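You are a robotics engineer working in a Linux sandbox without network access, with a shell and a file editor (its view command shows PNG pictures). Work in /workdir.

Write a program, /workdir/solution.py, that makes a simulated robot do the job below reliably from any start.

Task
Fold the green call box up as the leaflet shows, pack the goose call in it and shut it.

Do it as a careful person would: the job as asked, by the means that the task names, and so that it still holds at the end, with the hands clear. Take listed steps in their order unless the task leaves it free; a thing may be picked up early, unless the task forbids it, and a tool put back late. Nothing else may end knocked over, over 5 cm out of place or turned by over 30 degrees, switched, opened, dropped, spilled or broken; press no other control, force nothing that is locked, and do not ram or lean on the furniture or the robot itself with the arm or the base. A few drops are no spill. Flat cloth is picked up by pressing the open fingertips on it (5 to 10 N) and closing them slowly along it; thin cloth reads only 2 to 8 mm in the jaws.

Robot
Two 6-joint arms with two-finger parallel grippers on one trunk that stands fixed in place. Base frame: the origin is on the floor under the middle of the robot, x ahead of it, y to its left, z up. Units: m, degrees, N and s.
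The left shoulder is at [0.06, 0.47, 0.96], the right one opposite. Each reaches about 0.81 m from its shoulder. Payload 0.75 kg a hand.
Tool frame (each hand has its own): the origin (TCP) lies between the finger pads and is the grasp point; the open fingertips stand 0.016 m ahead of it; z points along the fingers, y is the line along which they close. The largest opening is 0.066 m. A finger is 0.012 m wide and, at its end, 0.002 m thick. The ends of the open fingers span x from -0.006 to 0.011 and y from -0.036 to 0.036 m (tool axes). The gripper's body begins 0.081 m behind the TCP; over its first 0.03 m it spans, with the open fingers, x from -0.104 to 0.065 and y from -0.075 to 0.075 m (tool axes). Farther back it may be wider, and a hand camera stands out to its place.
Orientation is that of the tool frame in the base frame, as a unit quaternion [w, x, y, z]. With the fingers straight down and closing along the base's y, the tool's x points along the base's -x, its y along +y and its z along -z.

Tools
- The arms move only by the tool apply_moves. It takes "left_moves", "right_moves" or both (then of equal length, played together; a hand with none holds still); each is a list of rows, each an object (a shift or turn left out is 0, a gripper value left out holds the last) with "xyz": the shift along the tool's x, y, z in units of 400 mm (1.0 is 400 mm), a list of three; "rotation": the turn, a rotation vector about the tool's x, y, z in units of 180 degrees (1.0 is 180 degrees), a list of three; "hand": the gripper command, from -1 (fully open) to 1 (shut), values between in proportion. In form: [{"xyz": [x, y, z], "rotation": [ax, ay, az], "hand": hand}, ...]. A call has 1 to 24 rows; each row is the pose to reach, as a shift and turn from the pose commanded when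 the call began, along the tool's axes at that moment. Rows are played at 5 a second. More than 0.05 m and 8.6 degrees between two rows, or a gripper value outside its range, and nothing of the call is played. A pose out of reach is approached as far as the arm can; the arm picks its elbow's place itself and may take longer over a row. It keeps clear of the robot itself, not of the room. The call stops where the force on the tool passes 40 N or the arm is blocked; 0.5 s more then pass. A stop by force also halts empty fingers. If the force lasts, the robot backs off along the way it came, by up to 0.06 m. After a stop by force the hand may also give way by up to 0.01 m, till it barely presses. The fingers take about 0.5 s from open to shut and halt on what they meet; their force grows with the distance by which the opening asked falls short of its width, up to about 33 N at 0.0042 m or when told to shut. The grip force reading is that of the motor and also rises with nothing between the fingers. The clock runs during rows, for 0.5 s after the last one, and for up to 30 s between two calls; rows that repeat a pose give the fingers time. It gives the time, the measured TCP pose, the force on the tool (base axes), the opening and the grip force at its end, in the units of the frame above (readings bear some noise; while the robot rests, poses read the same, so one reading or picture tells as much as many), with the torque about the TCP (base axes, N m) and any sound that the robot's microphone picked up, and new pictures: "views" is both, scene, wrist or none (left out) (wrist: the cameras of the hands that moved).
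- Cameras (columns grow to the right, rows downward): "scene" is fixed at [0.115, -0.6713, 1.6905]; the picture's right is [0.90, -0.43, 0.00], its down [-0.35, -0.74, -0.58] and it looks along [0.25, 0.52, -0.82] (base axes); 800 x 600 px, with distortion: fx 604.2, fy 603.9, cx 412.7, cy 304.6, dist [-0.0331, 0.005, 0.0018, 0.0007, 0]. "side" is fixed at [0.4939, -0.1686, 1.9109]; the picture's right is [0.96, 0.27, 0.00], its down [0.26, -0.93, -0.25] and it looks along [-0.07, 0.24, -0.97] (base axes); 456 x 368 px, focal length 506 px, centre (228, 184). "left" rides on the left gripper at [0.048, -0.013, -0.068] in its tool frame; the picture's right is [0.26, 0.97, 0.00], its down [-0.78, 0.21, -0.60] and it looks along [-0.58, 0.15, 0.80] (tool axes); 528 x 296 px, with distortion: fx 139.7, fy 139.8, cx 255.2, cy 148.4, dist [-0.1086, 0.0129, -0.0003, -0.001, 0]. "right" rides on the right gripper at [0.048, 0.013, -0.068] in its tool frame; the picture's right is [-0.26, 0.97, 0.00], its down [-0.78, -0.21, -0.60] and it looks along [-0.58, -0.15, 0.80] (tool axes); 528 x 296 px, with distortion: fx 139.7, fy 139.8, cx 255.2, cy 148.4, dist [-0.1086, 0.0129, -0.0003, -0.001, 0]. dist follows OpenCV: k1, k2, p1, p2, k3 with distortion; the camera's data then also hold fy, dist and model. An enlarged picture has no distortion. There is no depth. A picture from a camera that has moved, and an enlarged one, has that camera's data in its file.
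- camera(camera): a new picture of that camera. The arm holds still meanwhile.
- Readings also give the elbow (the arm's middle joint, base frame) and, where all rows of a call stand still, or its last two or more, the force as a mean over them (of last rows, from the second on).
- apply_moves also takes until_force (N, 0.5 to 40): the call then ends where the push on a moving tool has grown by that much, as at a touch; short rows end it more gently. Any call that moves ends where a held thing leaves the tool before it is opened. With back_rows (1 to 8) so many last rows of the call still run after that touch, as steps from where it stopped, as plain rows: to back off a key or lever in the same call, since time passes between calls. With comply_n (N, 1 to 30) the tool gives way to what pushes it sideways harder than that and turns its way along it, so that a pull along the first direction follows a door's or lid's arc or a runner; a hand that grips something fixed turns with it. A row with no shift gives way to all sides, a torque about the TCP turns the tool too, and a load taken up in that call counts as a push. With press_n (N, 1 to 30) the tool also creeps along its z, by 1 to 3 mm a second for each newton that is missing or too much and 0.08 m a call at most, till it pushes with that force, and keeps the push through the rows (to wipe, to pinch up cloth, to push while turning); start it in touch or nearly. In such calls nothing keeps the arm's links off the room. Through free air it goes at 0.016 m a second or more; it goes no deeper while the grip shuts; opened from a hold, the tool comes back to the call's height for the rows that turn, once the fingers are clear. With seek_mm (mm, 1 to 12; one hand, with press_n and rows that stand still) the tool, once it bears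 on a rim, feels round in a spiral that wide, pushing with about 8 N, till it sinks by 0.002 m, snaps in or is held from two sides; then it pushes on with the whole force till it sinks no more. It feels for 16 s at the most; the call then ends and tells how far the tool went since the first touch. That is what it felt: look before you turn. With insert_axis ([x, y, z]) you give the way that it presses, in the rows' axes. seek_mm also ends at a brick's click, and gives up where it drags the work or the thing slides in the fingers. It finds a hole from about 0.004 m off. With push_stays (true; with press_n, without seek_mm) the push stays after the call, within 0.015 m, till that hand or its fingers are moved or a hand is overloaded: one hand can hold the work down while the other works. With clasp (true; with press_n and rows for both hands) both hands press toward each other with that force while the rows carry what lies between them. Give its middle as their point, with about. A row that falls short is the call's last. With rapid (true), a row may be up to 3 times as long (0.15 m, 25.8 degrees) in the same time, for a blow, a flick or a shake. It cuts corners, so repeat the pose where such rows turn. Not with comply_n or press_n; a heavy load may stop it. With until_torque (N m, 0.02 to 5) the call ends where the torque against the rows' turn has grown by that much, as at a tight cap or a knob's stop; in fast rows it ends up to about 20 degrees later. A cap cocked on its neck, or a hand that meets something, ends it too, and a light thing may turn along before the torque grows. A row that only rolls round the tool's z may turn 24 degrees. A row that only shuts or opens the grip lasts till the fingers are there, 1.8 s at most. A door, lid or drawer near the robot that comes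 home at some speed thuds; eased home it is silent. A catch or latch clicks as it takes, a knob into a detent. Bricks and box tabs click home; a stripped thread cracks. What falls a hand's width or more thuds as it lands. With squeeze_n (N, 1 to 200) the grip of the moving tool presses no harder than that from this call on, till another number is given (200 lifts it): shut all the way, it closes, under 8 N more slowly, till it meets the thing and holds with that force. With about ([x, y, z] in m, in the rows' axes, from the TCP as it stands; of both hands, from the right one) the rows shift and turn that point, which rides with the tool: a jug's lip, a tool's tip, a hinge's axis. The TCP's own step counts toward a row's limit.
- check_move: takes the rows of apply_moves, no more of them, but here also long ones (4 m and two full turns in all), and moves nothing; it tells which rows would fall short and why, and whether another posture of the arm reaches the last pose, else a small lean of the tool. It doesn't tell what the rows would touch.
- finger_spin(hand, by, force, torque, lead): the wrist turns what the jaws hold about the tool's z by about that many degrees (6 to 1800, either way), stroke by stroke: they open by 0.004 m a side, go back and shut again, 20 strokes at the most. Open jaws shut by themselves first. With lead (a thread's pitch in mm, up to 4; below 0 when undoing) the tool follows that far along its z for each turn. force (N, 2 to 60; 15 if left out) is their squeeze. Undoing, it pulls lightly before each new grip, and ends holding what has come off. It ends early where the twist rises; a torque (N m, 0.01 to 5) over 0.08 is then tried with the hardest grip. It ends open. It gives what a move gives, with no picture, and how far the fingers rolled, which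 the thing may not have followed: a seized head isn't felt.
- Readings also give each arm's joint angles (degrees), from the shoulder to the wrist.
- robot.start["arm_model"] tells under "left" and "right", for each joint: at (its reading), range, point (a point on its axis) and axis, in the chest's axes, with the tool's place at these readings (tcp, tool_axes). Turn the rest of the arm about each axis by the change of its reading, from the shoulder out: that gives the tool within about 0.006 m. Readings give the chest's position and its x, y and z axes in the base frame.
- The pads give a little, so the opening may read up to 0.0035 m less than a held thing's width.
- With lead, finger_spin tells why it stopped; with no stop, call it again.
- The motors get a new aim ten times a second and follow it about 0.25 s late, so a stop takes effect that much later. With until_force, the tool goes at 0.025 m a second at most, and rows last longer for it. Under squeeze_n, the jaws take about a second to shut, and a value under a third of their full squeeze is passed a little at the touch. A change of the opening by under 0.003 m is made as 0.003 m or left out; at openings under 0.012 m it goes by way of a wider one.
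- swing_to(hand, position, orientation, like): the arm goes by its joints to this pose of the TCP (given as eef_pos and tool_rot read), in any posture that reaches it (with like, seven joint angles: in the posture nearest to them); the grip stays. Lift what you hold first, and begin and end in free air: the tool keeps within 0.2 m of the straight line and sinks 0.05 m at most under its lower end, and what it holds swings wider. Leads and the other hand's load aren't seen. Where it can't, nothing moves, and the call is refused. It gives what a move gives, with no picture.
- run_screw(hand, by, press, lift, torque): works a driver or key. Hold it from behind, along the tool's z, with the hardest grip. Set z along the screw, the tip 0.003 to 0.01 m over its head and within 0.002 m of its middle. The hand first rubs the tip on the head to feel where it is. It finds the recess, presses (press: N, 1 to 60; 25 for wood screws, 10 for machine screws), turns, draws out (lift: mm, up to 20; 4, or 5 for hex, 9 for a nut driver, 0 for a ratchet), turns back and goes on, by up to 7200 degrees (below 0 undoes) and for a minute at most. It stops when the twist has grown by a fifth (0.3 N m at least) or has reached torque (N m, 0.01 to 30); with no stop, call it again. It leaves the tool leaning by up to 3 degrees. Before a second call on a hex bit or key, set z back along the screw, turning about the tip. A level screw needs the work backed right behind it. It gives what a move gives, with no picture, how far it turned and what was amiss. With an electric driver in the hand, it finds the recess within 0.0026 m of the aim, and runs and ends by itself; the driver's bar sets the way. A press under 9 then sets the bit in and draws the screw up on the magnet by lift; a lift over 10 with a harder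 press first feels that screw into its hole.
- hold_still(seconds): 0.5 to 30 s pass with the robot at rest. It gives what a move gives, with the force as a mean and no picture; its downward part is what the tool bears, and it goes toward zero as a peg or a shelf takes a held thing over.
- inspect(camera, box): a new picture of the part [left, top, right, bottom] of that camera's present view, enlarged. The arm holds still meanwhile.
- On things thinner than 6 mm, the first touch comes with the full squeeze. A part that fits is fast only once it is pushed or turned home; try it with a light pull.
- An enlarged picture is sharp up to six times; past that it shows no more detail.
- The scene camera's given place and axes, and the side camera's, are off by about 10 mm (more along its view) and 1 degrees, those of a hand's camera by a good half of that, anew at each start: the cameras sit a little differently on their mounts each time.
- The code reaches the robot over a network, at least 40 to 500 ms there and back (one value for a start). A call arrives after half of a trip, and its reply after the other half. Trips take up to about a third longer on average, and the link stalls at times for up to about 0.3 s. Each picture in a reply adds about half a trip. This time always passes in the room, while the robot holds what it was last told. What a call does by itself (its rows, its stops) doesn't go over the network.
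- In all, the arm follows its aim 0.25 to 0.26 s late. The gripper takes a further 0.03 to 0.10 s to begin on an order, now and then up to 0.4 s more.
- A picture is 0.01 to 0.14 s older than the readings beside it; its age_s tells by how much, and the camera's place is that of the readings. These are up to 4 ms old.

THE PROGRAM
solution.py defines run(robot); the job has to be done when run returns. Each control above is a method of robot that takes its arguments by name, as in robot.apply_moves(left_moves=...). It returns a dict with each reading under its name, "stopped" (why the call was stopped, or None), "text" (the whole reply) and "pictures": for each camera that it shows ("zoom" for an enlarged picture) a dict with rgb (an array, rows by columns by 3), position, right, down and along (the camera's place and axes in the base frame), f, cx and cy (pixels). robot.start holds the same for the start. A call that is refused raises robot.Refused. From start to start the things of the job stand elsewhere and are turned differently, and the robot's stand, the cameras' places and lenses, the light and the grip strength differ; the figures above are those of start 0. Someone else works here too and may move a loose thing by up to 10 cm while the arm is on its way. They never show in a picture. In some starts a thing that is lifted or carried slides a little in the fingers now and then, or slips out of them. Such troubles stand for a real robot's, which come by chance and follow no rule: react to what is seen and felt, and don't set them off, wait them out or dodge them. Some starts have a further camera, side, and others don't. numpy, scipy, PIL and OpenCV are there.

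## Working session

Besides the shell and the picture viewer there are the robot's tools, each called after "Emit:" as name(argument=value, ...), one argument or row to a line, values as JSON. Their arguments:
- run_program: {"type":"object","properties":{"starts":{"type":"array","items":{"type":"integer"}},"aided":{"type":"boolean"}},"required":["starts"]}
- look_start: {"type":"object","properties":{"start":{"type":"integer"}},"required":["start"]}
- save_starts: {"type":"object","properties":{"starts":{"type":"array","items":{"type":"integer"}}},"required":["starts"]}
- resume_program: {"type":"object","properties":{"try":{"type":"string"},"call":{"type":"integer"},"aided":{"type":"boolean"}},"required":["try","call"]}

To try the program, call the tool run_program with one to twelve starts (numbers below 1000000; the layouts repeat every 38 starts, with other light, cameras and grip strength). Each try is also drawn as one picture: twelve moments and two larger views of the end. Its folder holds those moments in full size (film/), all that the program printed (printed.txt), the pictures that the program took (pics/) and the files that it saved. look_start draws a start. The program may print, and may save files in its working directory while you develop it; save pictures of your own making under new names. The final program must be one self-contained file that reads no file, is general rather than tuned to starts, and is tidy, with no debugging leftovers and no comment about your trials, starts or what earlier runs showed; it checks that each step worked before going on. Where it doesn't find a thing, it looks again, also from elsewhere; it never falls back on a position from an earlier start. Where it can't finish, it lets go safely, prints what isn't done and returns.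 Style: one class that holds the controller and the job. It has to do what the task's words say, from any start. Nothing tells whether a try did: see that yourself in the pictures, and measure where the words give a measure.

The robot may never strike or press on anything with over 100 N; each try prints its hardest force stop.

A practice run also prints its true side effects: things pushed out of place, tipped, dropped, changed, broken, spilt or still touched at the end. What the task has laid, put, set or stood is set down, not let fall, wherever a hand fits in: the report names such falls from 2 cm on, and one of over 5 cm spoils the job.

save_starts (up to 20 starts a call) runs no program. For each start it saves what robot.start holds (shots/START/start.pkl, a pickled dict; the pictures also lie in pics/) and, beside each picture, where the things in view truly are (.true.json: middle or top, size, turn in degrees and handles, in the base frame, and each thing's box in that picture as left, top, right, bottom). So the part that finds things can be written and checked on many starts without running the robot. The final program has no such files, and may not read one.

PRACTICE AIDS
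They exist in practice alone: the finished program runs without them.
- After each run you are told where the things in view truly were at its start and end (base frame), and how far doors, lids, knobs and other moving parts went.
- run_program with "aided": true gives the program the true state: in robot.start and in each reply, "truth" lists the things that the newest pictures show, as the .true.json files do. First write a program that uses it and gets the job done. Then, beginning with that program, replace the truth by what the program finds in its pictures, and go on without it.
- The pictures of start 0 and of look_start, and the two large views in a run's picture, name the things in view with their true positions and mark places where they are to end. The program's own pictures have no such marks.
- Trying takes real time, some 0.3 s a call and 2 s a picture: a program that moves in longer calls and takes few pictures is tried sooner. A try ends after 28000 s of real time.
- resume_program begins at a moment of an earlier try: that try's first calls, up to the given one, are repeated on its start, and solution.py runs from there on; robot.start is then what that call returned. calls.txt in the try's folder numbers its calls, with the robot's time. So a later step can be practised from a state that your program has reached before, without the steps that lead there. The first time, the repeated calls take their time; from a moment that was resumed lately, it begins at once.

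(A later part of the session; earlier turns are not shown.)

```bash
cd /workdir && ls && wc -l src/* dev/*.py && cat src/a_head.py src/b_card.py
```

```text
dev
out
pics
runs
shots
solution.py
src
start0
  146 src/a_head.py
   51 src/b_card.py
  144 src/c_ctl.py
  141 src/e_fold.py
  105 src/f_sides.py
   93 src/g_lid.py
   20 dev/cal1.py
   33 dev/cal2.py
  136 dev/ctl.py
   35 dev/dbg.py
   12 dev/deck.py
   58 dev/dry.py
   17 dev/e1.py
   26 dev/e2.py
   28 dev/e3.py
   21 dev/e4.py
   22 dev/e5.py
   19 dev/e6.py
   20 dev/e7.py
   11 dev/e8.py
   17 dev/fr1.py
   24 dev/geo.py
   52 dev/hook.py
   14 dev/jl.py
   38 dev/kin.py
   15 dev/lay.py
   15 dev/lay2.py
  114 dev/lib0.py
    9 dev/mk.py
   18 dev/mont.py
   21 dev/rect.py
   15 dev/rect2.py
   24 dev/s1.py
   46 dev/s2.py
   36 dev/s3.py
   19 dev/s4.py
   21 dev/s5.py
   21 dev/s6.py
   15 dev/sil.py
   35 dev/stiff.py
   17 dev/stiff2.py
   24 dev/t1.py
   12 dev/tile.py
   64 dev/vis0.py
 1824 total
"""Fold the green call box, pack the goose call in it and shut it.

Lengths are in mm, angles in degrees, forces in N. The box frame has its origin on the table under the middle of the
base, u toward the lid, v to the left and w up. Hand poses in it are written for the left hand and mirrored for the
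right, so that a positive v always means the hand's own side.
"""
from collections import namedtuple

import cv2
import numpy as np
from scipy.ndimage import map_coordinates
from scipy.optimize import least_squares
from scipy.spatial.transform import Rotation

HANDS = ('left', 'right')
SIDE = {'left': 1, 'right': -1}
OTHER = {'left': 'right', 'right': 'left'}
OPEN = 66.0

# The arm: shoulder, links, joint limits and joint stiffness (N m per radian).
SHOULDER = {h: np.array([60.0, 470.0 * SIDE[h], 960.0]) for h in HANDS}
UPPER_ARM, FOREARM, WRIST = np.array([59.55, 0.0, 300.0]), 300.0, 199.7
TOOL_AT_ZERO = np.array([[0, 0, 1.0], [0, 1, 0], [-1, 0, 0]])
LIMITS = np.array([[-175, -104, 2, -175, -105, -175], [175, 70, 178, 175, 126, 175]])
STIFFNESS = np.array([80.0, 210.0, 250.0, 70.0, 170.0, 50.0])
# How far a joint rests from its aim after moving up (first row) or down; shoulder and elbow per N m of weight.
TRAIL = np.array([[-0.1, 0.02, 0.02, -0.3, -0.4, -0.25], [0.12, 0.225, 0.3, 0.3, 0.1, 0.25]])
DOWN = np.diag([-1.0, 1.0, -1.0])

Pose = namedtuple('Pose', 'p R gap push')


class Trouble(Exception):
    """A step of the job could not be done."""


def cosd(a):
    return np.cos(np.radians(a))


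def sind(a):
    return np.sin(np.radians(a))


def unit(v):
    return np.asarray(v, float) / np.linalg.norm(v)


def wrap(a, period=360):
    return (a + period / 2) % period - period / 2


def rx(a):
    return np.array([[1, 0, 0], [0, cosd(a), -sind(a)], [0, sind(a), cosd(a)]])


def ry(a):
    return np.array([[cosd(a), 0, sind(a)], [0, 1, 0], [-sind(a), 0, cosd(a)]])


def rz(a):
    return np.array([[cosd(a), -sind(a), 0], [sind(a), cosd(a), 0], [0, 0, 1]])


def turn_by(vector):
    return Rotation.from_rotvec(vector, degrees=True).as_matrix()


def turn_of(R):
    return Rotation.from_matrix(R).as_rotvec(degrees=True)


def aim(roll=0, out=0, back=0):
    """A tool pointing down, rolled about the vertical, leant out to its own side and then back toward the lid."""
    return ry(back) @ rx(-out) @ rz(roll) @ DOWN


def aside(hand):
    """A pose clear of the work and of the cameras' view of it."""
    return Pose(np.array([340, 380 * SIDE[hand], 960.0]), DOWN, OPEN, np.zeros(3))


def blend(a, b, t):
    return Pose(a.p + t * (b.p - a.p), a.R @ turn_by(t * turn_of(a.R.T @ b.R)), a.gap + t * (b.gap - a.gap),
                a.push + t * (b.push - a.push))


def linkage(hand, q):
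    """The TCP, the tool's axes, and a point on and the direction of every joint axis."""
    s, shoulder = -SIDE[hand], SHOULDER[hand]
    upper = rz(s * q[0]) @ ry(q[1])
    fore = upper @ ry(q[2] - 90)
    tool = fore @ rx(s * q[3]) @ ry(q[4])
    elbow = shoulder + upper @ UPPER_ARM
    wrist = elbow + FOREARM * fore[:, 0]
    points = np.array([shoulder, shoulder, elbow, wrist, wrist, wrist])
    axes = np.array([[0, 0, s], upper[:, 1], upper[:, 1], s * fore[:, 0], tool[:, 1], s * tool[:, 0]])
    return wrist + WRIST * tool[:, 0], tool @ rx(s * q[5]) @ TOOL_AT_ZERO, points, axes


def forward(hand, q):
    return linkage(hand, q)[:2]


def jacobian(hand, q):
    """The TCP's shift per radian of each joint."""
    p, _, points, axes = linkage(hand, q)
    return np.cross(axes, p - points).T


def inverse(hand, p, R, near=None):
    """The joint angles that reach a pose with the elbow up, or None: nearest to `near`, else with the wrist down."""
    s, length = -SIDE[hand], np.linalg.norm(UPPER_ARM)
    wrist = p - WRIST * R[:, 2] - SHOULDER[hand]
    waist, out, far = np.degrees(np.arctan2(wrist[1], wrist[0])), np.hypot(*wrist[:2]), np.linalg.norm(wrist)
    if not 100 < far < length + FOREARM - 0.1:
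        return None
    rise = np.degrees(np.arctan2(wrist[2], out) + np.arccos((length**2 + far**2 - FOREARM**2) / (2 * length * far)))
    shoulder = 90 - rise - np.degrees(np.arctan2(UPPER_ARM[0], UPPER_ARM[2]))
    dip = np.degrees(np.arctan2(length * sind(rise) - wrist[2], out - length * cosd(rise)))
    M = (rz(waist) @ ry(dip)).T @ R @ TOOL_AT_ZERO.T
    found = []
    for g in (1, -1):
        last = [s * np.arctan2(g * M[1, 0], -g * M[2, 0]), g * np.arccos(np.clip(M[0, 0], -1, 1)),
                s * np.arctan2(g * M[0, 1], g * M[0, 2])]
        found.append(np.r_[s * waist, shoulder, dip - shoulder + 90, np.degrees(last)])
    if near is None:
        return found[0]
    return min((near + wrap(q - near) for q in found), key=lambda q: np.abs(q - near).sum())


def trail(hand, q, way):
    """How far the joints come to rest from their aim, given the way (+1, -1 or 0) each has last moved."""
    p, R, (shoulder, _, elbow, wrist, *_), _ = linkage(hand, q)
    out = unit(np.r_[(wrist - shoulder)[:2], 0])
    masses = [(0.8, shoulder + 0.7 * (elbow - shoulder)), (0.32, elbow + 0.35 * (wrist - elbow)),
              (0.41, elbow + 0.88 * (wrist - elbow)), (0.12, wrist + 50 * R[:, 2]), (0.85, p + R @ [-18, 0, -95])]
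    load = np.ones(6)
    load[1] = 0.00981 * sum(m * (x - shoulder) @ out for m, x in masses)
    load[2] = 0.00981 * sum(m * (x - elbow) @ out for m, x in masses[1:])
    return load * (TRAIL[0] + TRAIL[1] + way * (TRAIL[0] - TRAIL[1])) / 2


def strain(hand, q, push):
    """How far the joints' aims must lead for the tool to push with a force."""
    return np.degrees(jacobian(hand, q).T @ push / 1000 / STIFFNESS)


# The blank: the left half of its outline, and places where a fingertip can press on it.
OUTLINE = np.array([(-112, 0), (-112, 95), (-110, 95), (-108.5, 117), (-95.5, 141.8), (-52.6, 141.8), (-52.6, 159.3),
                    (-48.3, 159.3), (-45.6, 224.3), (45.6, 224.3), (48.3, 159.3), (52.6, 159.3), (52.6, 141.8),
                    (95.5, 141.8), (108.5, 117), (112, 90), (120.5, 104), (128, 115), (141, 127), (156.5, 138.3),
                    (187, 138.3), (204.5, 87), (212, 82), (244, 82), (260, 75), (266, 60), (266, 0)])
OUTLINE = np.vstack([OUTLINE, OUTLINE[::-1] * [1, -1]])
PINS = [(u, s * v) for u, v in ((80, 115), (-80, 115), (20, 135), (15, 190), (170, 110), (175, 65), (238, 45),
                                (-85, 65), (80, 65)) for s in (1, -1)]
DECK = 250  # the fingertips keep this far ahead of the robot
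FRONT, BACK, WALL, LID, FLAP = -1, 1, 61.0, 99.5, 54.0


def moment(angle):
    """The moment (N mm) of a long crease that is bent this far for the first time."""
    return 480 * np.radians(min(angle, 14 + 0.43 * (angle - 14)))


def along(end, angle):
    """The direction up the front or back wall, and its inward normal, when it is folded by an angle."""
    return np.array([end * cosd(angle), 0, sind(angle)]), np.array([-end * sind(angle), 0, cosd(angle)])


def on_wall(end, radius, angle, v=0.0):
    """A place on the outer face of the front or back wall."""
    up, inward = along(end, angle)
    return [end * 51.5, v, 1.5] + radius * up - 1.5 * inward


def across(angle):
    """The direction along a panel of the side flap that has turned by an angle, and its inward normal."""
    return np.array([0, cosd(angle), sind(angle)]), np.array([0, -sind(angle), cosd(angle)])


def on_inner_wall(outer, inner, radius):
    """A place on the face of the inner wall that lay on the table, when the two walls have turned by these angles."""
    crease = [0, 98.3, 1.5] + WALL * across(outer)[0] + 6.8 * across((outer + inner) / 2)[0]
    return crease + radius * across(inner)[0] - 1.5 * across(inner)[1]


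def on_lid(lid, length, inside=0.0, v=0.0):
    """A place this far up the lid and inside its middle plane, when the lid is shut by an angle."""
    up, inward = along(BACK, 90 + lid)
    return [51.5, v, 1.5 + WALL] + length * up + inside * inward


def on_flap(lid, flap, radius):
    """A place on the outer face of the tuck flap."""
    up, inward = along(BACK, 90 + lid + flap)
    return on_lid(lid, LID) + radius * up - 1.5 * inward
```

```bash
cd /workdir && cat src/c_ctl.py src/e_fold.py
```

```text
class BoxPacker:
    """The controller of both arms and the job."""

    def __init__(self, robot):
        self.robot = robot
        self.reply = robot.start
        self.offset = {h: np.zeros(6) for h in HANDS}
        self.way = {h: np.zeros(6) for h in HANDS}
        self.command = {h: self.reading(h) for h in HANDS}
        self.goal = {h: Pose(*self.reading(h), OPEN, np.zeros(3)) for h in HANDS}
        self.origin, self.yaw = None, 0.0

    # ---------------------------------------------------------------- the arms

    def call(self, name, **arguments):
        reply = getattr(self.robot, name)(**arguments)
        if 'left_eef_pos' in reply:
            self.reply = reply
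        return reply

    def reading(self, hand):
        w, *xyz = self.reply[hand + '_tool_rot']
        return 1000 * np.array(self.reply[hand + '_eef_pos']), Rotation.from_quat(xyz + [w]).as_matrix()

    def joints(self, hand):
        """The six joint readings, refined by the finer reading of the TCP."""
        q = np.delete(np.array(self.reply[hand + '_joint angles'], float), 2)
        J = np.radians(jacobian(hand, q))
        return q + J.T @ np.linalg.solve(J @ J.T + 2 * np.eye(3), self.reading(hand)[0] - forward(hand, q)[0])

    def pose(self, hand):
        """Where the tool truly is, as far as the calibration tells."""
        return Pose(*forward(hand, self.joints(hand) + self.offset[hand]), self.goal[hand].gap, np.zeros(3))

    def gap(self, hand):
        return 1000 * self.reply[hand + '_finger_gap']

    def move(self, step=45, turn=8, firm=False, **arguments):
        """Lead one hand or both through lists of poses, in rows of at most `step` and `turn`; False if stopped."""
        routes = {h: arguments.pop(h) for h in HANDS if h in arguments}
        paths = {h: [self.goal[h]] for h in routes}
        for i in range(max(map(len, routes.values()))):
            legs = {h: (paths[h][-1], route[min(i, len(route) - 1)]) for h, route in routes.items()}
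            size = max(max(np.linalg.norm(b.p - a.p) / step, np.linalg.norm(turn_of(a.R.T @ b.R)) / turn)
                       for a, b in legs.values())
            count = max(1, int(np.ceil(size - 1e-6)))
            for h, (a, b) in legs.items():
                paths[h] += [blend(a, b, (k + 1) / count) for k in range(count)]
        return self.play({h: self.aims(h, path, firm) for h, path in paths.items()}, **arguments)

    def aims(self, hand, path, firm=False):
        """For each pose after the first, the pose to command so that the soft joints get there.

        With `firm` the push is a least value: the elbow's friction is always taken to work against it.
        """
        q, way, held, rows = self.joints(hand), self.way[hand], None, []
        for pose in path:
            q = inverse(hand, pose.p, pose.R, q + self.offset[hand])
            if q is None:
                raise Trouble('the %s arm cannot reach its work' % hand)
            q = q - self.offset[hand]
            lead = strain(hand, q, pose.push)
            target = q + lead
            if held is None:
                held = target
                continue
            moved = np.abs(target - held) > 0.06
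            way, held = np.where(moved, np.sign(target - held), way), np.where(moved, target, held)
            if firm and abs(lead[2]) > 0.1:
                way[2] = np.sign(lead[2])
            rows.append((Pose(*forward(hand, target - trail(hand, q, way)), pose.gap, pose.push), pose, way))
        return rows

    def play(self, rows, **options):
        """Send rows of (command, goal, way), split to the size and number that a call takes."""
        steps = {h: [] for h in rows}
        last = {h: Pose(*self.command[h], self.goal[h].gap, np.zeros(3)) for h in rows}
        for row in zip(*rows.values()):
            size = max(max(np.linalg.norm(r[0].p - last[h].p) / 49.5,
                           np.linalg.norm(turn_of(last[h].R.T @ r[0].R)) / 8.55) for h, r in zip(rows, row))
            count = max(1, int(np.ceil(size)))
            for h, r in zip(rows, row):
                steps[h] += [(blend(last[h], r[0], (k + 1) / count), r[1], r[2]) for k in range(count)]
                last[h] = r[0]
        total = max(map(len, steps.values()))
        for first in range(0, total, 24):
            moves = {}
            for h in steps:
                part, (p, R) = steps[h][first:first + 24], self.command[h]
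                moves[h + '_moves'] = [dict(xyz=(R.T @ (c.p - p) / 400).tolist(),
                                            rotation=(turn_of(R.T @ c.R) / 180).tolist(),
                                            hand=float(np.clip(1 - 2 * c.gap / OPEN, -1, 1))) for c, _, _ in part]
                self.command[h], self.goal[h], self.way[h] = part[-1][0][:2], part[-1][1], part[-1][2]
            reply = self.call('apply_moves', **moves, **options)
            if reply['stopped'] or 'out of reach' in reply['text']:
                for h in HANDS if reply['stopped'] else steps:
                    self.take_over(h)
                return False
        return True

    def travel(self, **poses):
        """Take hands through free air by their joints, to the posture with the wrist bent downward."""
        ends = {h: inverse(h, pose.p, pose.R) for h, pose in poses.items()}
        if any(q is None for q in ends.values()):
            raise Trouble('an arm cannot reach its work')
        starts = {h: self.joints(h) + self.offset[h] for h in poses}
        count = 1
        while True:
            paths = {h: [Pose(*forward(h, starts[h] + k / count * (ends[h] - starts[h])), pose.gap, np.zeros(3))
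                         for k in range(count + 1)] for h, pose in poses.items()}
            size = max(max(np.linalg.norm(b.p - a.p) / 47, np.linalg.norm(turn_of(a.R.T @ b.R)) / 8.3,
                           np.abs(ends[h] - starts[h]).max() / count / 12)
                       for h, path in paths.items() for a, b in zip(path, path[1:]))
            if size <= 1:
                return self.play({h: self.aims(h, path) for h, path in paths.items()})
            count = max(count + 1, int(count * size))

    def take_over(self, hand):
        """Command the pose that keeps the hand where it is: rows count from the commanded pose, which a stop hides."""
        q, self.goal[hand], self.way[hand] = self.joints(hand), self.pose(hand), np.zeros(6)
        p, R = self.command[hand] = forward(hand, q - trail(hand, q, 0))
        self.call('swing_to', hand=hand, position=(p / 1000).tolist(),
                  orientation=np.roll(Rotation.from_matrix(R).as_quat(), 1).tolist())

    def wait(self, seconds):
        self.call('hold_still', seconds=seconds)

    def tip(self, hand, point, R, gap=0.0, finger=0, push=(0, 0, 0), depth=0.0):
        """The pose that puts a fingertip (+1 or -1 along the tool's y, 0 between them) at a point of the box frame.

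        With `depth` the place that far up the fingers goes there instead.
        """
        mirror = np.diag([1.0, SIDE[hand], 1.0])
        axes = rz(self.yaw) @ mirror
        tcp = np.asarray(point, float) - R @ [2.5, finger * gap / 2, 16 - depth]
        return Pose(self.origin + axes @ tcp, axes @ R @ mirror, float(gap), axes @ np.asarray(push, float))

    def shifted(self, hand, by, gap=None):
        """The hand's goal, moved in the box frame and with no push."""
        goal = self.goal[hand]
        by = rz(self.yaw) @ np.multiply(by, [1, SIDE[hand], 1])
        return Pose(goal.p + by, goal.R, goal.gap if gap is None else gap, np.zeros(3))

    # ---------------------------------------------------------------- turning the flat blank

    def pin(self, hand, origin, yaw, place, height, push=(0, 0, 0)):
        """The shut fingertips over a place of the blank, when that lies at this origin and yaw."""
        p = origin + rz(yaw) @ [*place, height]
        R = ry(np.clip((340 - p[0]) / 10, -15, 10)) @ rx(-18 * SIDE[hand]) @ DOWN
        return Pose(p - R @ [2.5, 0, 16], R, 0.0, np.asarray(push, float))

    def drag(self, origin, yaw):
        """Slide the blank toward an origin and yaw under one fingertip of each hand, as far as one stroke goes."""
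        def extent(angle):
            return (OUTLINE @ rz(angle)[0, :2]).max()

        limit = max(560, self.origin[0] + extent(self.yaw) - 20)
        path = [(self.origin, self.yaw)]
        for t in np.linspace(0, 1, 21)[1:]:
            o, a = self.origin + t * (origin - self.origin), self.yaw + t * (yaw - self.yaw)
            path.append((np.r_[max(min(o[0], limit - extent(a)), min(path[-1][0][0] + 15, 270)), o[1:]], a))

        def strokes(hand, place):
            for i, (o, a) in enumerate(path):
                pose = self.pin(hand, o, a, place, 3)
                wrist = pose.p - WRIST * pose.R[:, 2] - SHOULDER[hand]
                if pose.p[0] < DECK or not 250 < np.linalg.norm(wrist) < 575:
                    return i
            return len(path)

        def merit(pair):
            count = min(reach[h][place] for h, place in zip(HANDS, pair))
            apart = [rz(a)[:2, :2] @ np.subtract(*pair) for _, a in path[:count]]
            count = next((i for i, d in enumerate(apart) if d[1] < 60 or np.hypot(*d) < 220), count)
            return count, np.hypot(*np.subtract(*pair))

        reach = {h: {place: strokes(h, place) for place in PINS} for h in HANDS}
        pair = max(((a, b) for a in PINS for b in PINS), key=merit)
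        path, places = path[:merit(pair)[0]], dict(zip(HANDS, pair))
        if len(path) < 2:
            raise Trouble('the blank lies where the hands cannot turn it')
        self.travel(**{h: self.pin(h, *path[0], places[h], 70) for h in HANDS})
        self.move(**{h: [self.pin(h, *path[0], places[h], 12)] for h in HANDS})
        routes = {}
        for h in HANDS:
            track = [self.pin(h, *stage, places[h], 3, (0, 0, -8)) for stage in path]
            routes[h] = [blend(self.goal[h], track[0], 0.7), track[0], track[0]]
            for a, b in zip(track, track[1:]):
                routes[h].append(b._replace(push=b.push + 3.5 * unit(b.p - a.p + 1e-9)))
            routes[h] += [track[-1], self.pin(h, *path[-1], places[h], 15), self.pin(h, *path[-1], places[h], 80)]
        self.move(step=25, **routes)
        self.origin, self.yaw = path[-1]

    # ---------------------------------------------------------------- the front and back walls

    def blade(self, end, point, gap, lean=45, push=(0, 0, 0)):
        """The lower fingertip of the hand that works at this end of the box, leaning away from it."""
        return self.tip('left' if end == BACK else 'right', point, aim(-90 * end, 0, lean * end), gap, 1, push)

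    def miss(self, hand):
        """How far the hand stands from its goal, in the box frame."""
        return rz(self.yaw).T @ (self.pose(hand).p - self.goal[hand].p) * [1, SIDE[hand], 1]

    def get_under(self, end, length, force, v=0.0):
        """Bring the lower fingertip under the card's edge at one end of the flat blank.

        The fingertip is too blunt to slide under, so it first raises the edge by friction until a crease takes a set.
        """
        hand, out = 'left' if end == BACK else 'right', np.array([end, 0, 0])
        edge = on_wall(end, length, 0, v) + [0, 0, 1.6]

        def touch(gone, inward=0, down=0, up=0):
            return self.blade(end, edge + gone * out + [0, 0, up], OPEN, 53, [-end * inward, 0, -down])

        self.move(**{hand: [touch(12, up=8)]})
        for attempt in range(8):
            self.move(step=3, **{hand: [touch(8, 0, 3), touch(8, 0, 3), touch(-3, 2, 3), touch(-3, 2, 3)]})
            push = force * (1 + attempt % 3 / 6)
            route = [touch(0, f, down) for f, down in ((push / 2, 7), (push, 7), (push, 4), (push, 2))]
            for a in np.r_[np.array([0, 1.5, 3]) * WALL / length, 5:33:3]:
                up, inward = along(end, a)
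                place = on_wall(end, length - a * (length - WALL) / 800, a, v) + 1.6 * inward
                route.append(self.blade(end, place, OPEN, 53, inward * moment(a) / length - push * up))
            self.move(firm=True, step=12, **{hand: route})
            self.move(**{hand: [self.shifted(hand, 12 * out), touch(12, up=12)]})
            self.move(step=4, **{hand: [touch(9), touch(-8, 0, 0), touch(-8, 0, 0)]})
            if end * self.miss(hand)[0] < 4:
                return
        raise Trouble('no fingertip gets under the blank')

    def bend(self, end, angle, radius, gap=0, lean=50, v=22, share=1.0):
        return self.blade(end, on_wall(end, radius, angle, -end * v), gap, lean,
                          along(end, angle)[1] * share * moment(angle) / radius)

    def holder(self, end, height, force=0):
        """Both fingertips of the hand that works at this end, spread over the middle of the base."""
        return self.tip('left' if end == BACK else 'right', (5 * end, -22 * end, height), aim(0, 0, 35 * end), 60,
                        push=(0, 0, -force))

    def loosen_flap(self):
        self.travel(left=self.blade(BACK, (280, 0, 70), OPEN, 53), right=self.holder(FRONT, 70))
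        self.move(right=[self.holder(FRONT, 15)])
        self.move(step=4, right=[self.holder(FRONT, 6, 12)])
        self.get_under(BACK, WALL + LID + FLAP, 4)
        self.move(left=[self.blade(BACK, (282, 0, 5), OPEN, 53), self.blade(BACK, (282, 0, 90), OPEN, 53)],
                  right=[self.holder(FRONT, 12), self.holder(FRONT, 90)])

    def fold_front(self):
        self.travel(right=self.blade(FRONT, (-135, 22, 70), OPEN, 53))
        self.travel(left=self.holder(BACK, 70))
        self.move(left=[self.holder(BACK, 15)])
        self.move(step=4, left=[self.holder(BACK, 6, 12)])
        self.get_under(FRONT, WALL - 0.5, 13, 22)
        self.mark('under')
        route = [self.blade(FRONT, on_wall(FRONT, WALL, a, 22) + [9, 0, -7.5], 55 - a / 3, 55 - a / 3,
                            along(FRONT, a)[1] * moment(a) / WALL) for a in (15, 23, 31)]
        self.move(right=route)
        for angles in ((40, 50, 60), (70, 80, 90), (100, 110, 120), (128, 134, 140)):
            self.move(right=[self.bend(FRONT, a, 44, 25, min(40 + a / 10, 52)) for a in angles])
        self.move(right=[self.bend(FRONT, 140, 44, 0, 52)], left=[self.holder(BACK, 12), self.shifted('left', (60, 0, 90))])

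    def fold_back(self):
        def lid(a):
            up, inward = along(BACK, 1.66 * a)
            return self.blade(BACK, on_wall(BACK, WALL, a) + 92 * up, OPEN, 45, inward * moment(a) / 150)

        self.travel(left=self.blade(BACK, (285, 0, 70), OPEN))
        self.move(step=15, left=[self.blade(BACK, (u, 0, w), OPEN) for u, w in ((285, 12), (280, 2.5))])
        self.move(step=8, left=[self.blade(BACK, (254, 0, 2.5), OPEN)])
        self.move(left=[self.blade(BACK, (238, 0, 60), OPEN), lid(25)], step=15)
        self.move(left=[lid(a) for a in range(32, 65, 8)], step=15)
        self.move(left=[lid(a) for a in (52, 40, 30)] + [self.blade(BACK, (235, 0, 150), OPEN),
                        self.blade(BACK, (240, -22, 100), 0, 50), self.blade(BACK, (235, -22, 25), 0, 50)], step=25)
        self.mark('lid')
        self.move(left=[self.blade(BACK, (110, -22, 25), 0, 50)], step=15)
        self.move(left=[self.bend(BACK, a, 53) for a in (*range(50, 125, 10), 128, 135, 142)])
        self.snap()
        self.mark('both')
        self.wait(30)
        angles = range(135, 60, -10)
        self.move(left=[self.bend(BACK, a, 53, share=max(0, a - 90) / 60) for a in angles],
                  right=[self.bend(FRONT, a, 44, 0, 52, share=max(0, a - 90) / 60) for a in angles])
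        self.move(left=[self.shifted('left', (60, 0, 20))], right=[self.shifted('right', (-40, 0, 40))])
```

```bash
cd /workdir && cat src/f_sides.py src/g_lid.py
```

```text
    # ---------------------------------------------------------------- the ears and the side walls

    def pinch(self, height, gap, v=30):
        """The right hand astride the front wall."""
        return self.tip('right', (-51.5, v, height), aim(90), gap)

    def turn_box(self, origin, yaw):
        """Take the box by its front wall and slide it to a new place."""
        self.travel(right=self.pinch(100, 44))
        self.move(step=15, right=[self.pinch(28, 44), self.pinch(28, 0), self.pinch(28, 0)])
        (first, start), route = (self.origin, self.yaw), []
        for t in np.linspace(0, 1, 17)[1:]:
            self.origin, self.yaw = first + t**2 * (origin - first), start + t * (yaw - start)
            route.append(self.pinch(28, 0))
        self.move(right=route)
        self.move(step=15, right=[self.pinch(28, 0), self.pinch(28, 30), self.pinch(100, 30)])

    def press_base(self, hand, v=15):
        """Hold the box down with the shut fingertips on its base."""
        def stick(height, force=0):
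            return self.tip(hand, (-5, v, height), aim(180, 5, -5), push=(0, 0, -force))

        self.travel(**{hand: stick(110)})
        self.move(step=25, **{hand: [stick(14)]})
        self.move(step=4, **{hand: [stick(3, 12)]})

    def fold_ear(self, hand, end):
        def stick(angle, share=1.0, clear=0):
            up, inward = np.array([-end * sind(angle), cosd(angle), 0]), np.array([-end * cosd(angle), -sind(angle), 0])
            R = rz(end * 14 * max(0, angle - 60) / 95) @ aim(-90, 52)
            return self.tip(hand, [end * 53, 95, 15] + 32 * up - (3.5 + clear) * inward, R,
                            push=inward * share * 0.28 * moment(max(angle, 0)) / 32)

        start = stick(-25, clear=12)
        self.move(**{hand: [start._replace(p=start.p + rz(self.yaw) @ [0, 45 * SIDE[hand], 10]), start]})
        for angles in ((0, 20, 40, 60), (80, 100, 120), (135, 147, 156)):
            self.move(step=8, **{hand: [stick(a) for a in angles]})
        self.wait(10)
        self.move(step=8, **{hand: [stick(a, max(0, a - 90) / 70) for a in (140, 120, 100, 80)]})
        self.move(**{hand: [self.shifted(hand, (0, 75, 12))]})

    def fold_ears(self, hand):
        self.travel(**{hand: self.tip(hand, (70, 190, 80), aim(-90, 52))})
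        self.press_base(OTHER[hand])
        for end in (BACK, FRONT):
            self.fold_ear(hand, end)
        self.move(**{hand: [self.shifted(hand, (0, 0, 90))], OTHER[hand]: [self.shifted(OTHER[hand], (0, 0, 110))]})

    def on_ear(self, hand, u, w, force=0, v=76):
        """The shut fingers laid across the top of the back ear: pressing there brings the back wall upright."""
        return self.tip(hand, (u, v, w), aim(0, 62), push=(0, 0, -force))

    def grip_front(self, hand, height, gap, force=0, tilt=0, v=40, lean=22):
        """A hand astride the front wall, out of the other hand's way; `tilt` raises the box's far side."""
        edge = np.array([0, 98.3, 0])
        return self.tip(hand, edge + rx(-tilt) @ ([-51.5, v, height] - edge), aim(90, lean + tilt), gap,
                        push=(0, 0, -force))

    def roll_side(self, hand):
        """Raise the outer wall and roll the inner wall over the ears: one finger backs the one, one leads the other."""
        other = OTHER[hand]

        def finger(point, lean, gap=0, push=(0, 0, 0)):
            return self.tip(hand, np.add(point, (3, 0, 0)), rx(-lean) @ aim(back=-18), gap, -1, push)

        def lead(*stages):
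            return {hand: [finger(on_inner_wall(outer, inner, radius), lean, gap, 2 * across(inner)[1])
                           for outer, inner, radius, lean, gap in stages]}

        def astride(height, gap, force=0):
            return self.tip(hand, (3, 95, height), aim(back=-18), gap, push=(0, 0, -force))

        def let_go():
            self.move(step=15, **{other: [self.grip_front(other, w, g) for w, g in ((33, 0), (33, 30), (100, 30))]})

        self.travel(**{hand: aside(hand), other: self.grip_front(other, 100, 50)})
        self.move(step=15, **{other: [self.grip_front(other, 33, g) for g in (50, 0, 0)]})
        self.origin, self.yaw = np.array([400, 0, self.origin[2]]), -11 * SIDE[hand]
        self.move(step=10, turn=3, **{other: [self.grip_front(other, 35, 0)]})
        self.travel(**{hand: finger((0, 265, 70), 47)})
        self.move(step=15, turn=3, **{other: [self.grip_front(other, 33, 0, 2, 13)], hand: [finger((0, 255, 18), 47)]})
        self.move(step=15, **{hand: [finger((0, 205, 18), 47)]})
        self.move(turn=3, **{other: [self.grip_front(other, 33, 0), self.grip_front(other, 33, 0, 10)]})
        self.move(step=12, **lead((22, 30, 38, 50, 0), (35, 48, 38, 50, 0), (52, 75, 38, 50, 30), (65, 98, 38, 52, 62)))
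        self.move(step=12, **lead((78, 118, 39, 54, 63), (90, 135, 40, 54, 63), (90, 165, 42, 35, 57)))
        if hand == 'left':
            let_go()
            self.travel(**{other: self.on_ear(other, -10, 110, v=125)})
            self.move(**{other: [self.on_ear(other, 24, 72)]})
            self.move(step=4, **{other: [self.on_ear(other, 18, 59, 4), self.on_ear(other, 11, 50, 5)]})
        for stages in (((90, 185, 42, 22, 52), (90, 200, 42, 11, 47)), ((90, 225, 42, 0, 37),), ((90, 245, 42, 0, 26),)):
            self.move(step=12, **lead(*stages)) or self.move(step=12, **lead(stages[-1]))
        self.move(**{hand: [astride(32, 0)] * 3})
        self.move(**{hand: [astride(32, 0)] * 2}, squeeze_n=9)
        self.move(step=2, **{hand: [astride(28, 0, 6), astride(20, 0, 9)]})
        self.move(step=15, **{hand: [astride(20, 30), astride(100, 30)]}, squeeze_n=200)
        if hand == 'left':
            self.move(**{other: [self.on_ear(other, 10, 70), self.on_ear(other, -10, 110, v=125)]})
        self.move(**{hand: [self.on_ear(hand, -5, 110, v=82), self.on_ear(hand, -5, 74, v=82)]})
        self.move(step=3, **{hand: [self.on_ear(hand, -5, 65, 8, 82)] * 2})
        self.move(**{hand: [self.on_ear(hand, -5, 110, v=110)]})
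        if hand == 'right':
            let_go()
        self.snap()

    # ---------------------------------------------------------------- the call and the lid

    def over_call(self, centre, heading, height, gap):
        """The right hand astride the call, with the wrist as near the middle of its range as may be."""
        def pose(turn):
            R = rz(heading + turn) @ DOWN
            return Pose(centre + [0, 0, 6 + height] - 2.5 * R[:, 0], R, float(gap), np.zeros(3))

        return min(map(pose, (0, 180)), key=lambda p: abs(inverse('right', p.p, p.R)[5]))

    def take_call(self, centre, heading):
        self.travel(right=self.over_call(centre, heading, 90, OPEN))
        self.move(step=15, right=[self.over_call(centre, heading, 0, g) for g in (OPEN, OPEN, 0, 0)])
        self.move(step=25, right=[self.over_call(centre, heading, 130, 0)])

    def pack_call(self):
        def held(u, height, gap=0):
            return self.tip('right', (u, 0, 19 + height), aim(-90, 0, -22), gap, depth=10)

        self.travel(right=held(-40, 110))
        self.move(step=20, right=[held(4, 60), held(11, 15)])
        self.move(step=4, right=[held(11, 0), held(11, 0)])
        self.snap()
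        self.move(step=20, right=[held(11, 0, 40), held(11, 0, 40), held(-5, 50, 40), held(-50, 120, 40)])

    def hold_front(self, hand, origin, yaw, v=40, lean=22):
        self.travel(**{hand: self.grip_front(hand, 100, 50, v=v, lean=lean)})
        self.move(step=15, **{hand: [self.grip_front(hand, 33, g, v=v, lean=lean) for g in (50, 0, 0)]})
        self.origin, self.yaw = np.r_[origin, self.origin[2]], yaw
        self.move(step=10, turn=3, **{hand: [self.grip_front(hand, w, 0, f, v=v, lean=lean) for w, f in ((35, 0), (33, 10))]})

    def leave(self, hand):
        self.move(step=15, **{hand: [self.shifted(hand, (0, 0, 0)), self.shifted(hand, (0, 0, 0), 30),
                                     self.shifted(hand, (-5, 0, 70), 30)]})
        self.travel(**{hand: aside(hand)})

    def bend_flap(self, hand):
        """Crease the tuck flap with the open fingers as a fork: one on the lid, one behind the flap."""
        def fork(lid, length, lean, gap, inside=1.5):
            return self.tip(hand, on_lid(lid, length, inside, 45), aim(90, 0, -lean), gap, 1)

        self.travel(**{hand: fork(-15, 160, 30, OPEN, 50)})
        self.move(step=15, **{hand: [fork(-15, 150, 30, OPEN, 20), fork(-15, 90, 30, OPEN, 10), fork(-17, 86, 35, OPEN)]})
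        for lean, gap in ((45, 45), (60, 30), (75, 20), (88, 16)):
            self.move(**{hand: [fork(-20, 86, lean, gap)]})
        self.snap()
        self.move(**{hand: [fork(-18, 86, 75, OPEN), fork(-15, 90, 70, OPEN, 75)]})

    def fold_wing(self, hand):
        """Fold a wing round onto the lid and pinch it there, so that it springs back no further than square."""
        def finger(angle, gap, clear, radius=36):
            place = on_lid(-15, 55, radius * sind(angle) - clear * cosd(angle), 86.9 + radius * cosd(angle) + clear * sind(angle))
            return self.tip(hand, place, aim(-90, 68, 15), gap, -1)

        self.travel(**{hand: finger(0, 50, 20, 95)})
        self.move(step=15, **{hand: [finger(0, 50, 20)]})
        for stages in (((0, 50, 4), (20, 50, 4), (40, 50, 4), (60, 50, 3)), ((80, 50, 2), (100, 48, 2), (115, 42, 2)),
                       ((130, 32, 1.5), (145, 24, 1.5), (160, 16, 1.5))):
            route = [finger(*stage) for stage in stages]
            self.move(step=10, **{hand: route}) or self.move(step=10, **{hand: route[-1:]})
        self.wait(6)
        self.snap()
        self.move(step=15, **{hand: [finger(140, 40, 3), finger(110, 50, 3), finger(80, 50, 6), finger(30, 50, 10, 90)]})

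    def shut_lid(self):
        """Lead the flap in behind the front wall with one finger while the other follows the lid."""
        def backstop(u, w=40):
            return self.tip('right', (u, 15, w), rz(-30) @ aim(-90, 55))

        def fingers(lid, flap, lean, gap, force):
            return self.tip('left', on_flap(lid, flap, 32), aim(90, 10, -lean), gap, 1, force * along(BACK, 90 + lid + flap)[1])

        def press(w, force=0):
            return self.tip('left', (-30, 0, w), aim(0, 0, -20), 50, push=(0, 0, -force))

        start = fingers(-15, 55, 20, OPEN, 0)
        self.travel(right=self.tip('right', (100, 130, 80), rz(-30) @ aim(-90, 55)),
                    left=start._replace(p=start.p + rz(self.yaw) @ [-20, 0, 40]))
        self.move(step=20, right=[backstop(80), backstop(57)], left=[start])
        for stage in ((0, 80, 10, 60, 4), (20, 95, 0, 46, 7), (40, 106, 0, 46, 9), (52, 114, 0, 52, 11), (62, 114, 3, 62, 11),
                      (68, 110, 9, 64, 9)):
            self.move(step=8, left=[fingers(*stage)])
        self.snap()
        self.mark('tucked')
        self.move(step=8, left=[self.shifted('left', (-10, 0, 0)), self.shifted('left', (-12, 0, 50))])
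        self.move(left=[press(125)])
        self.move(step=6, left=[press(80), press(64, 10), press(64, 10)])
        self.wait(10)
        self.move(left=[press(110)], right=[backstop(80), self.tip('right', (100, 130, 80), rz(-30) @ aim(-90, 55))])
        self.travel(**{h: aside(h) for h in HANDS})
        self.wait(5)
        self.snap()
```

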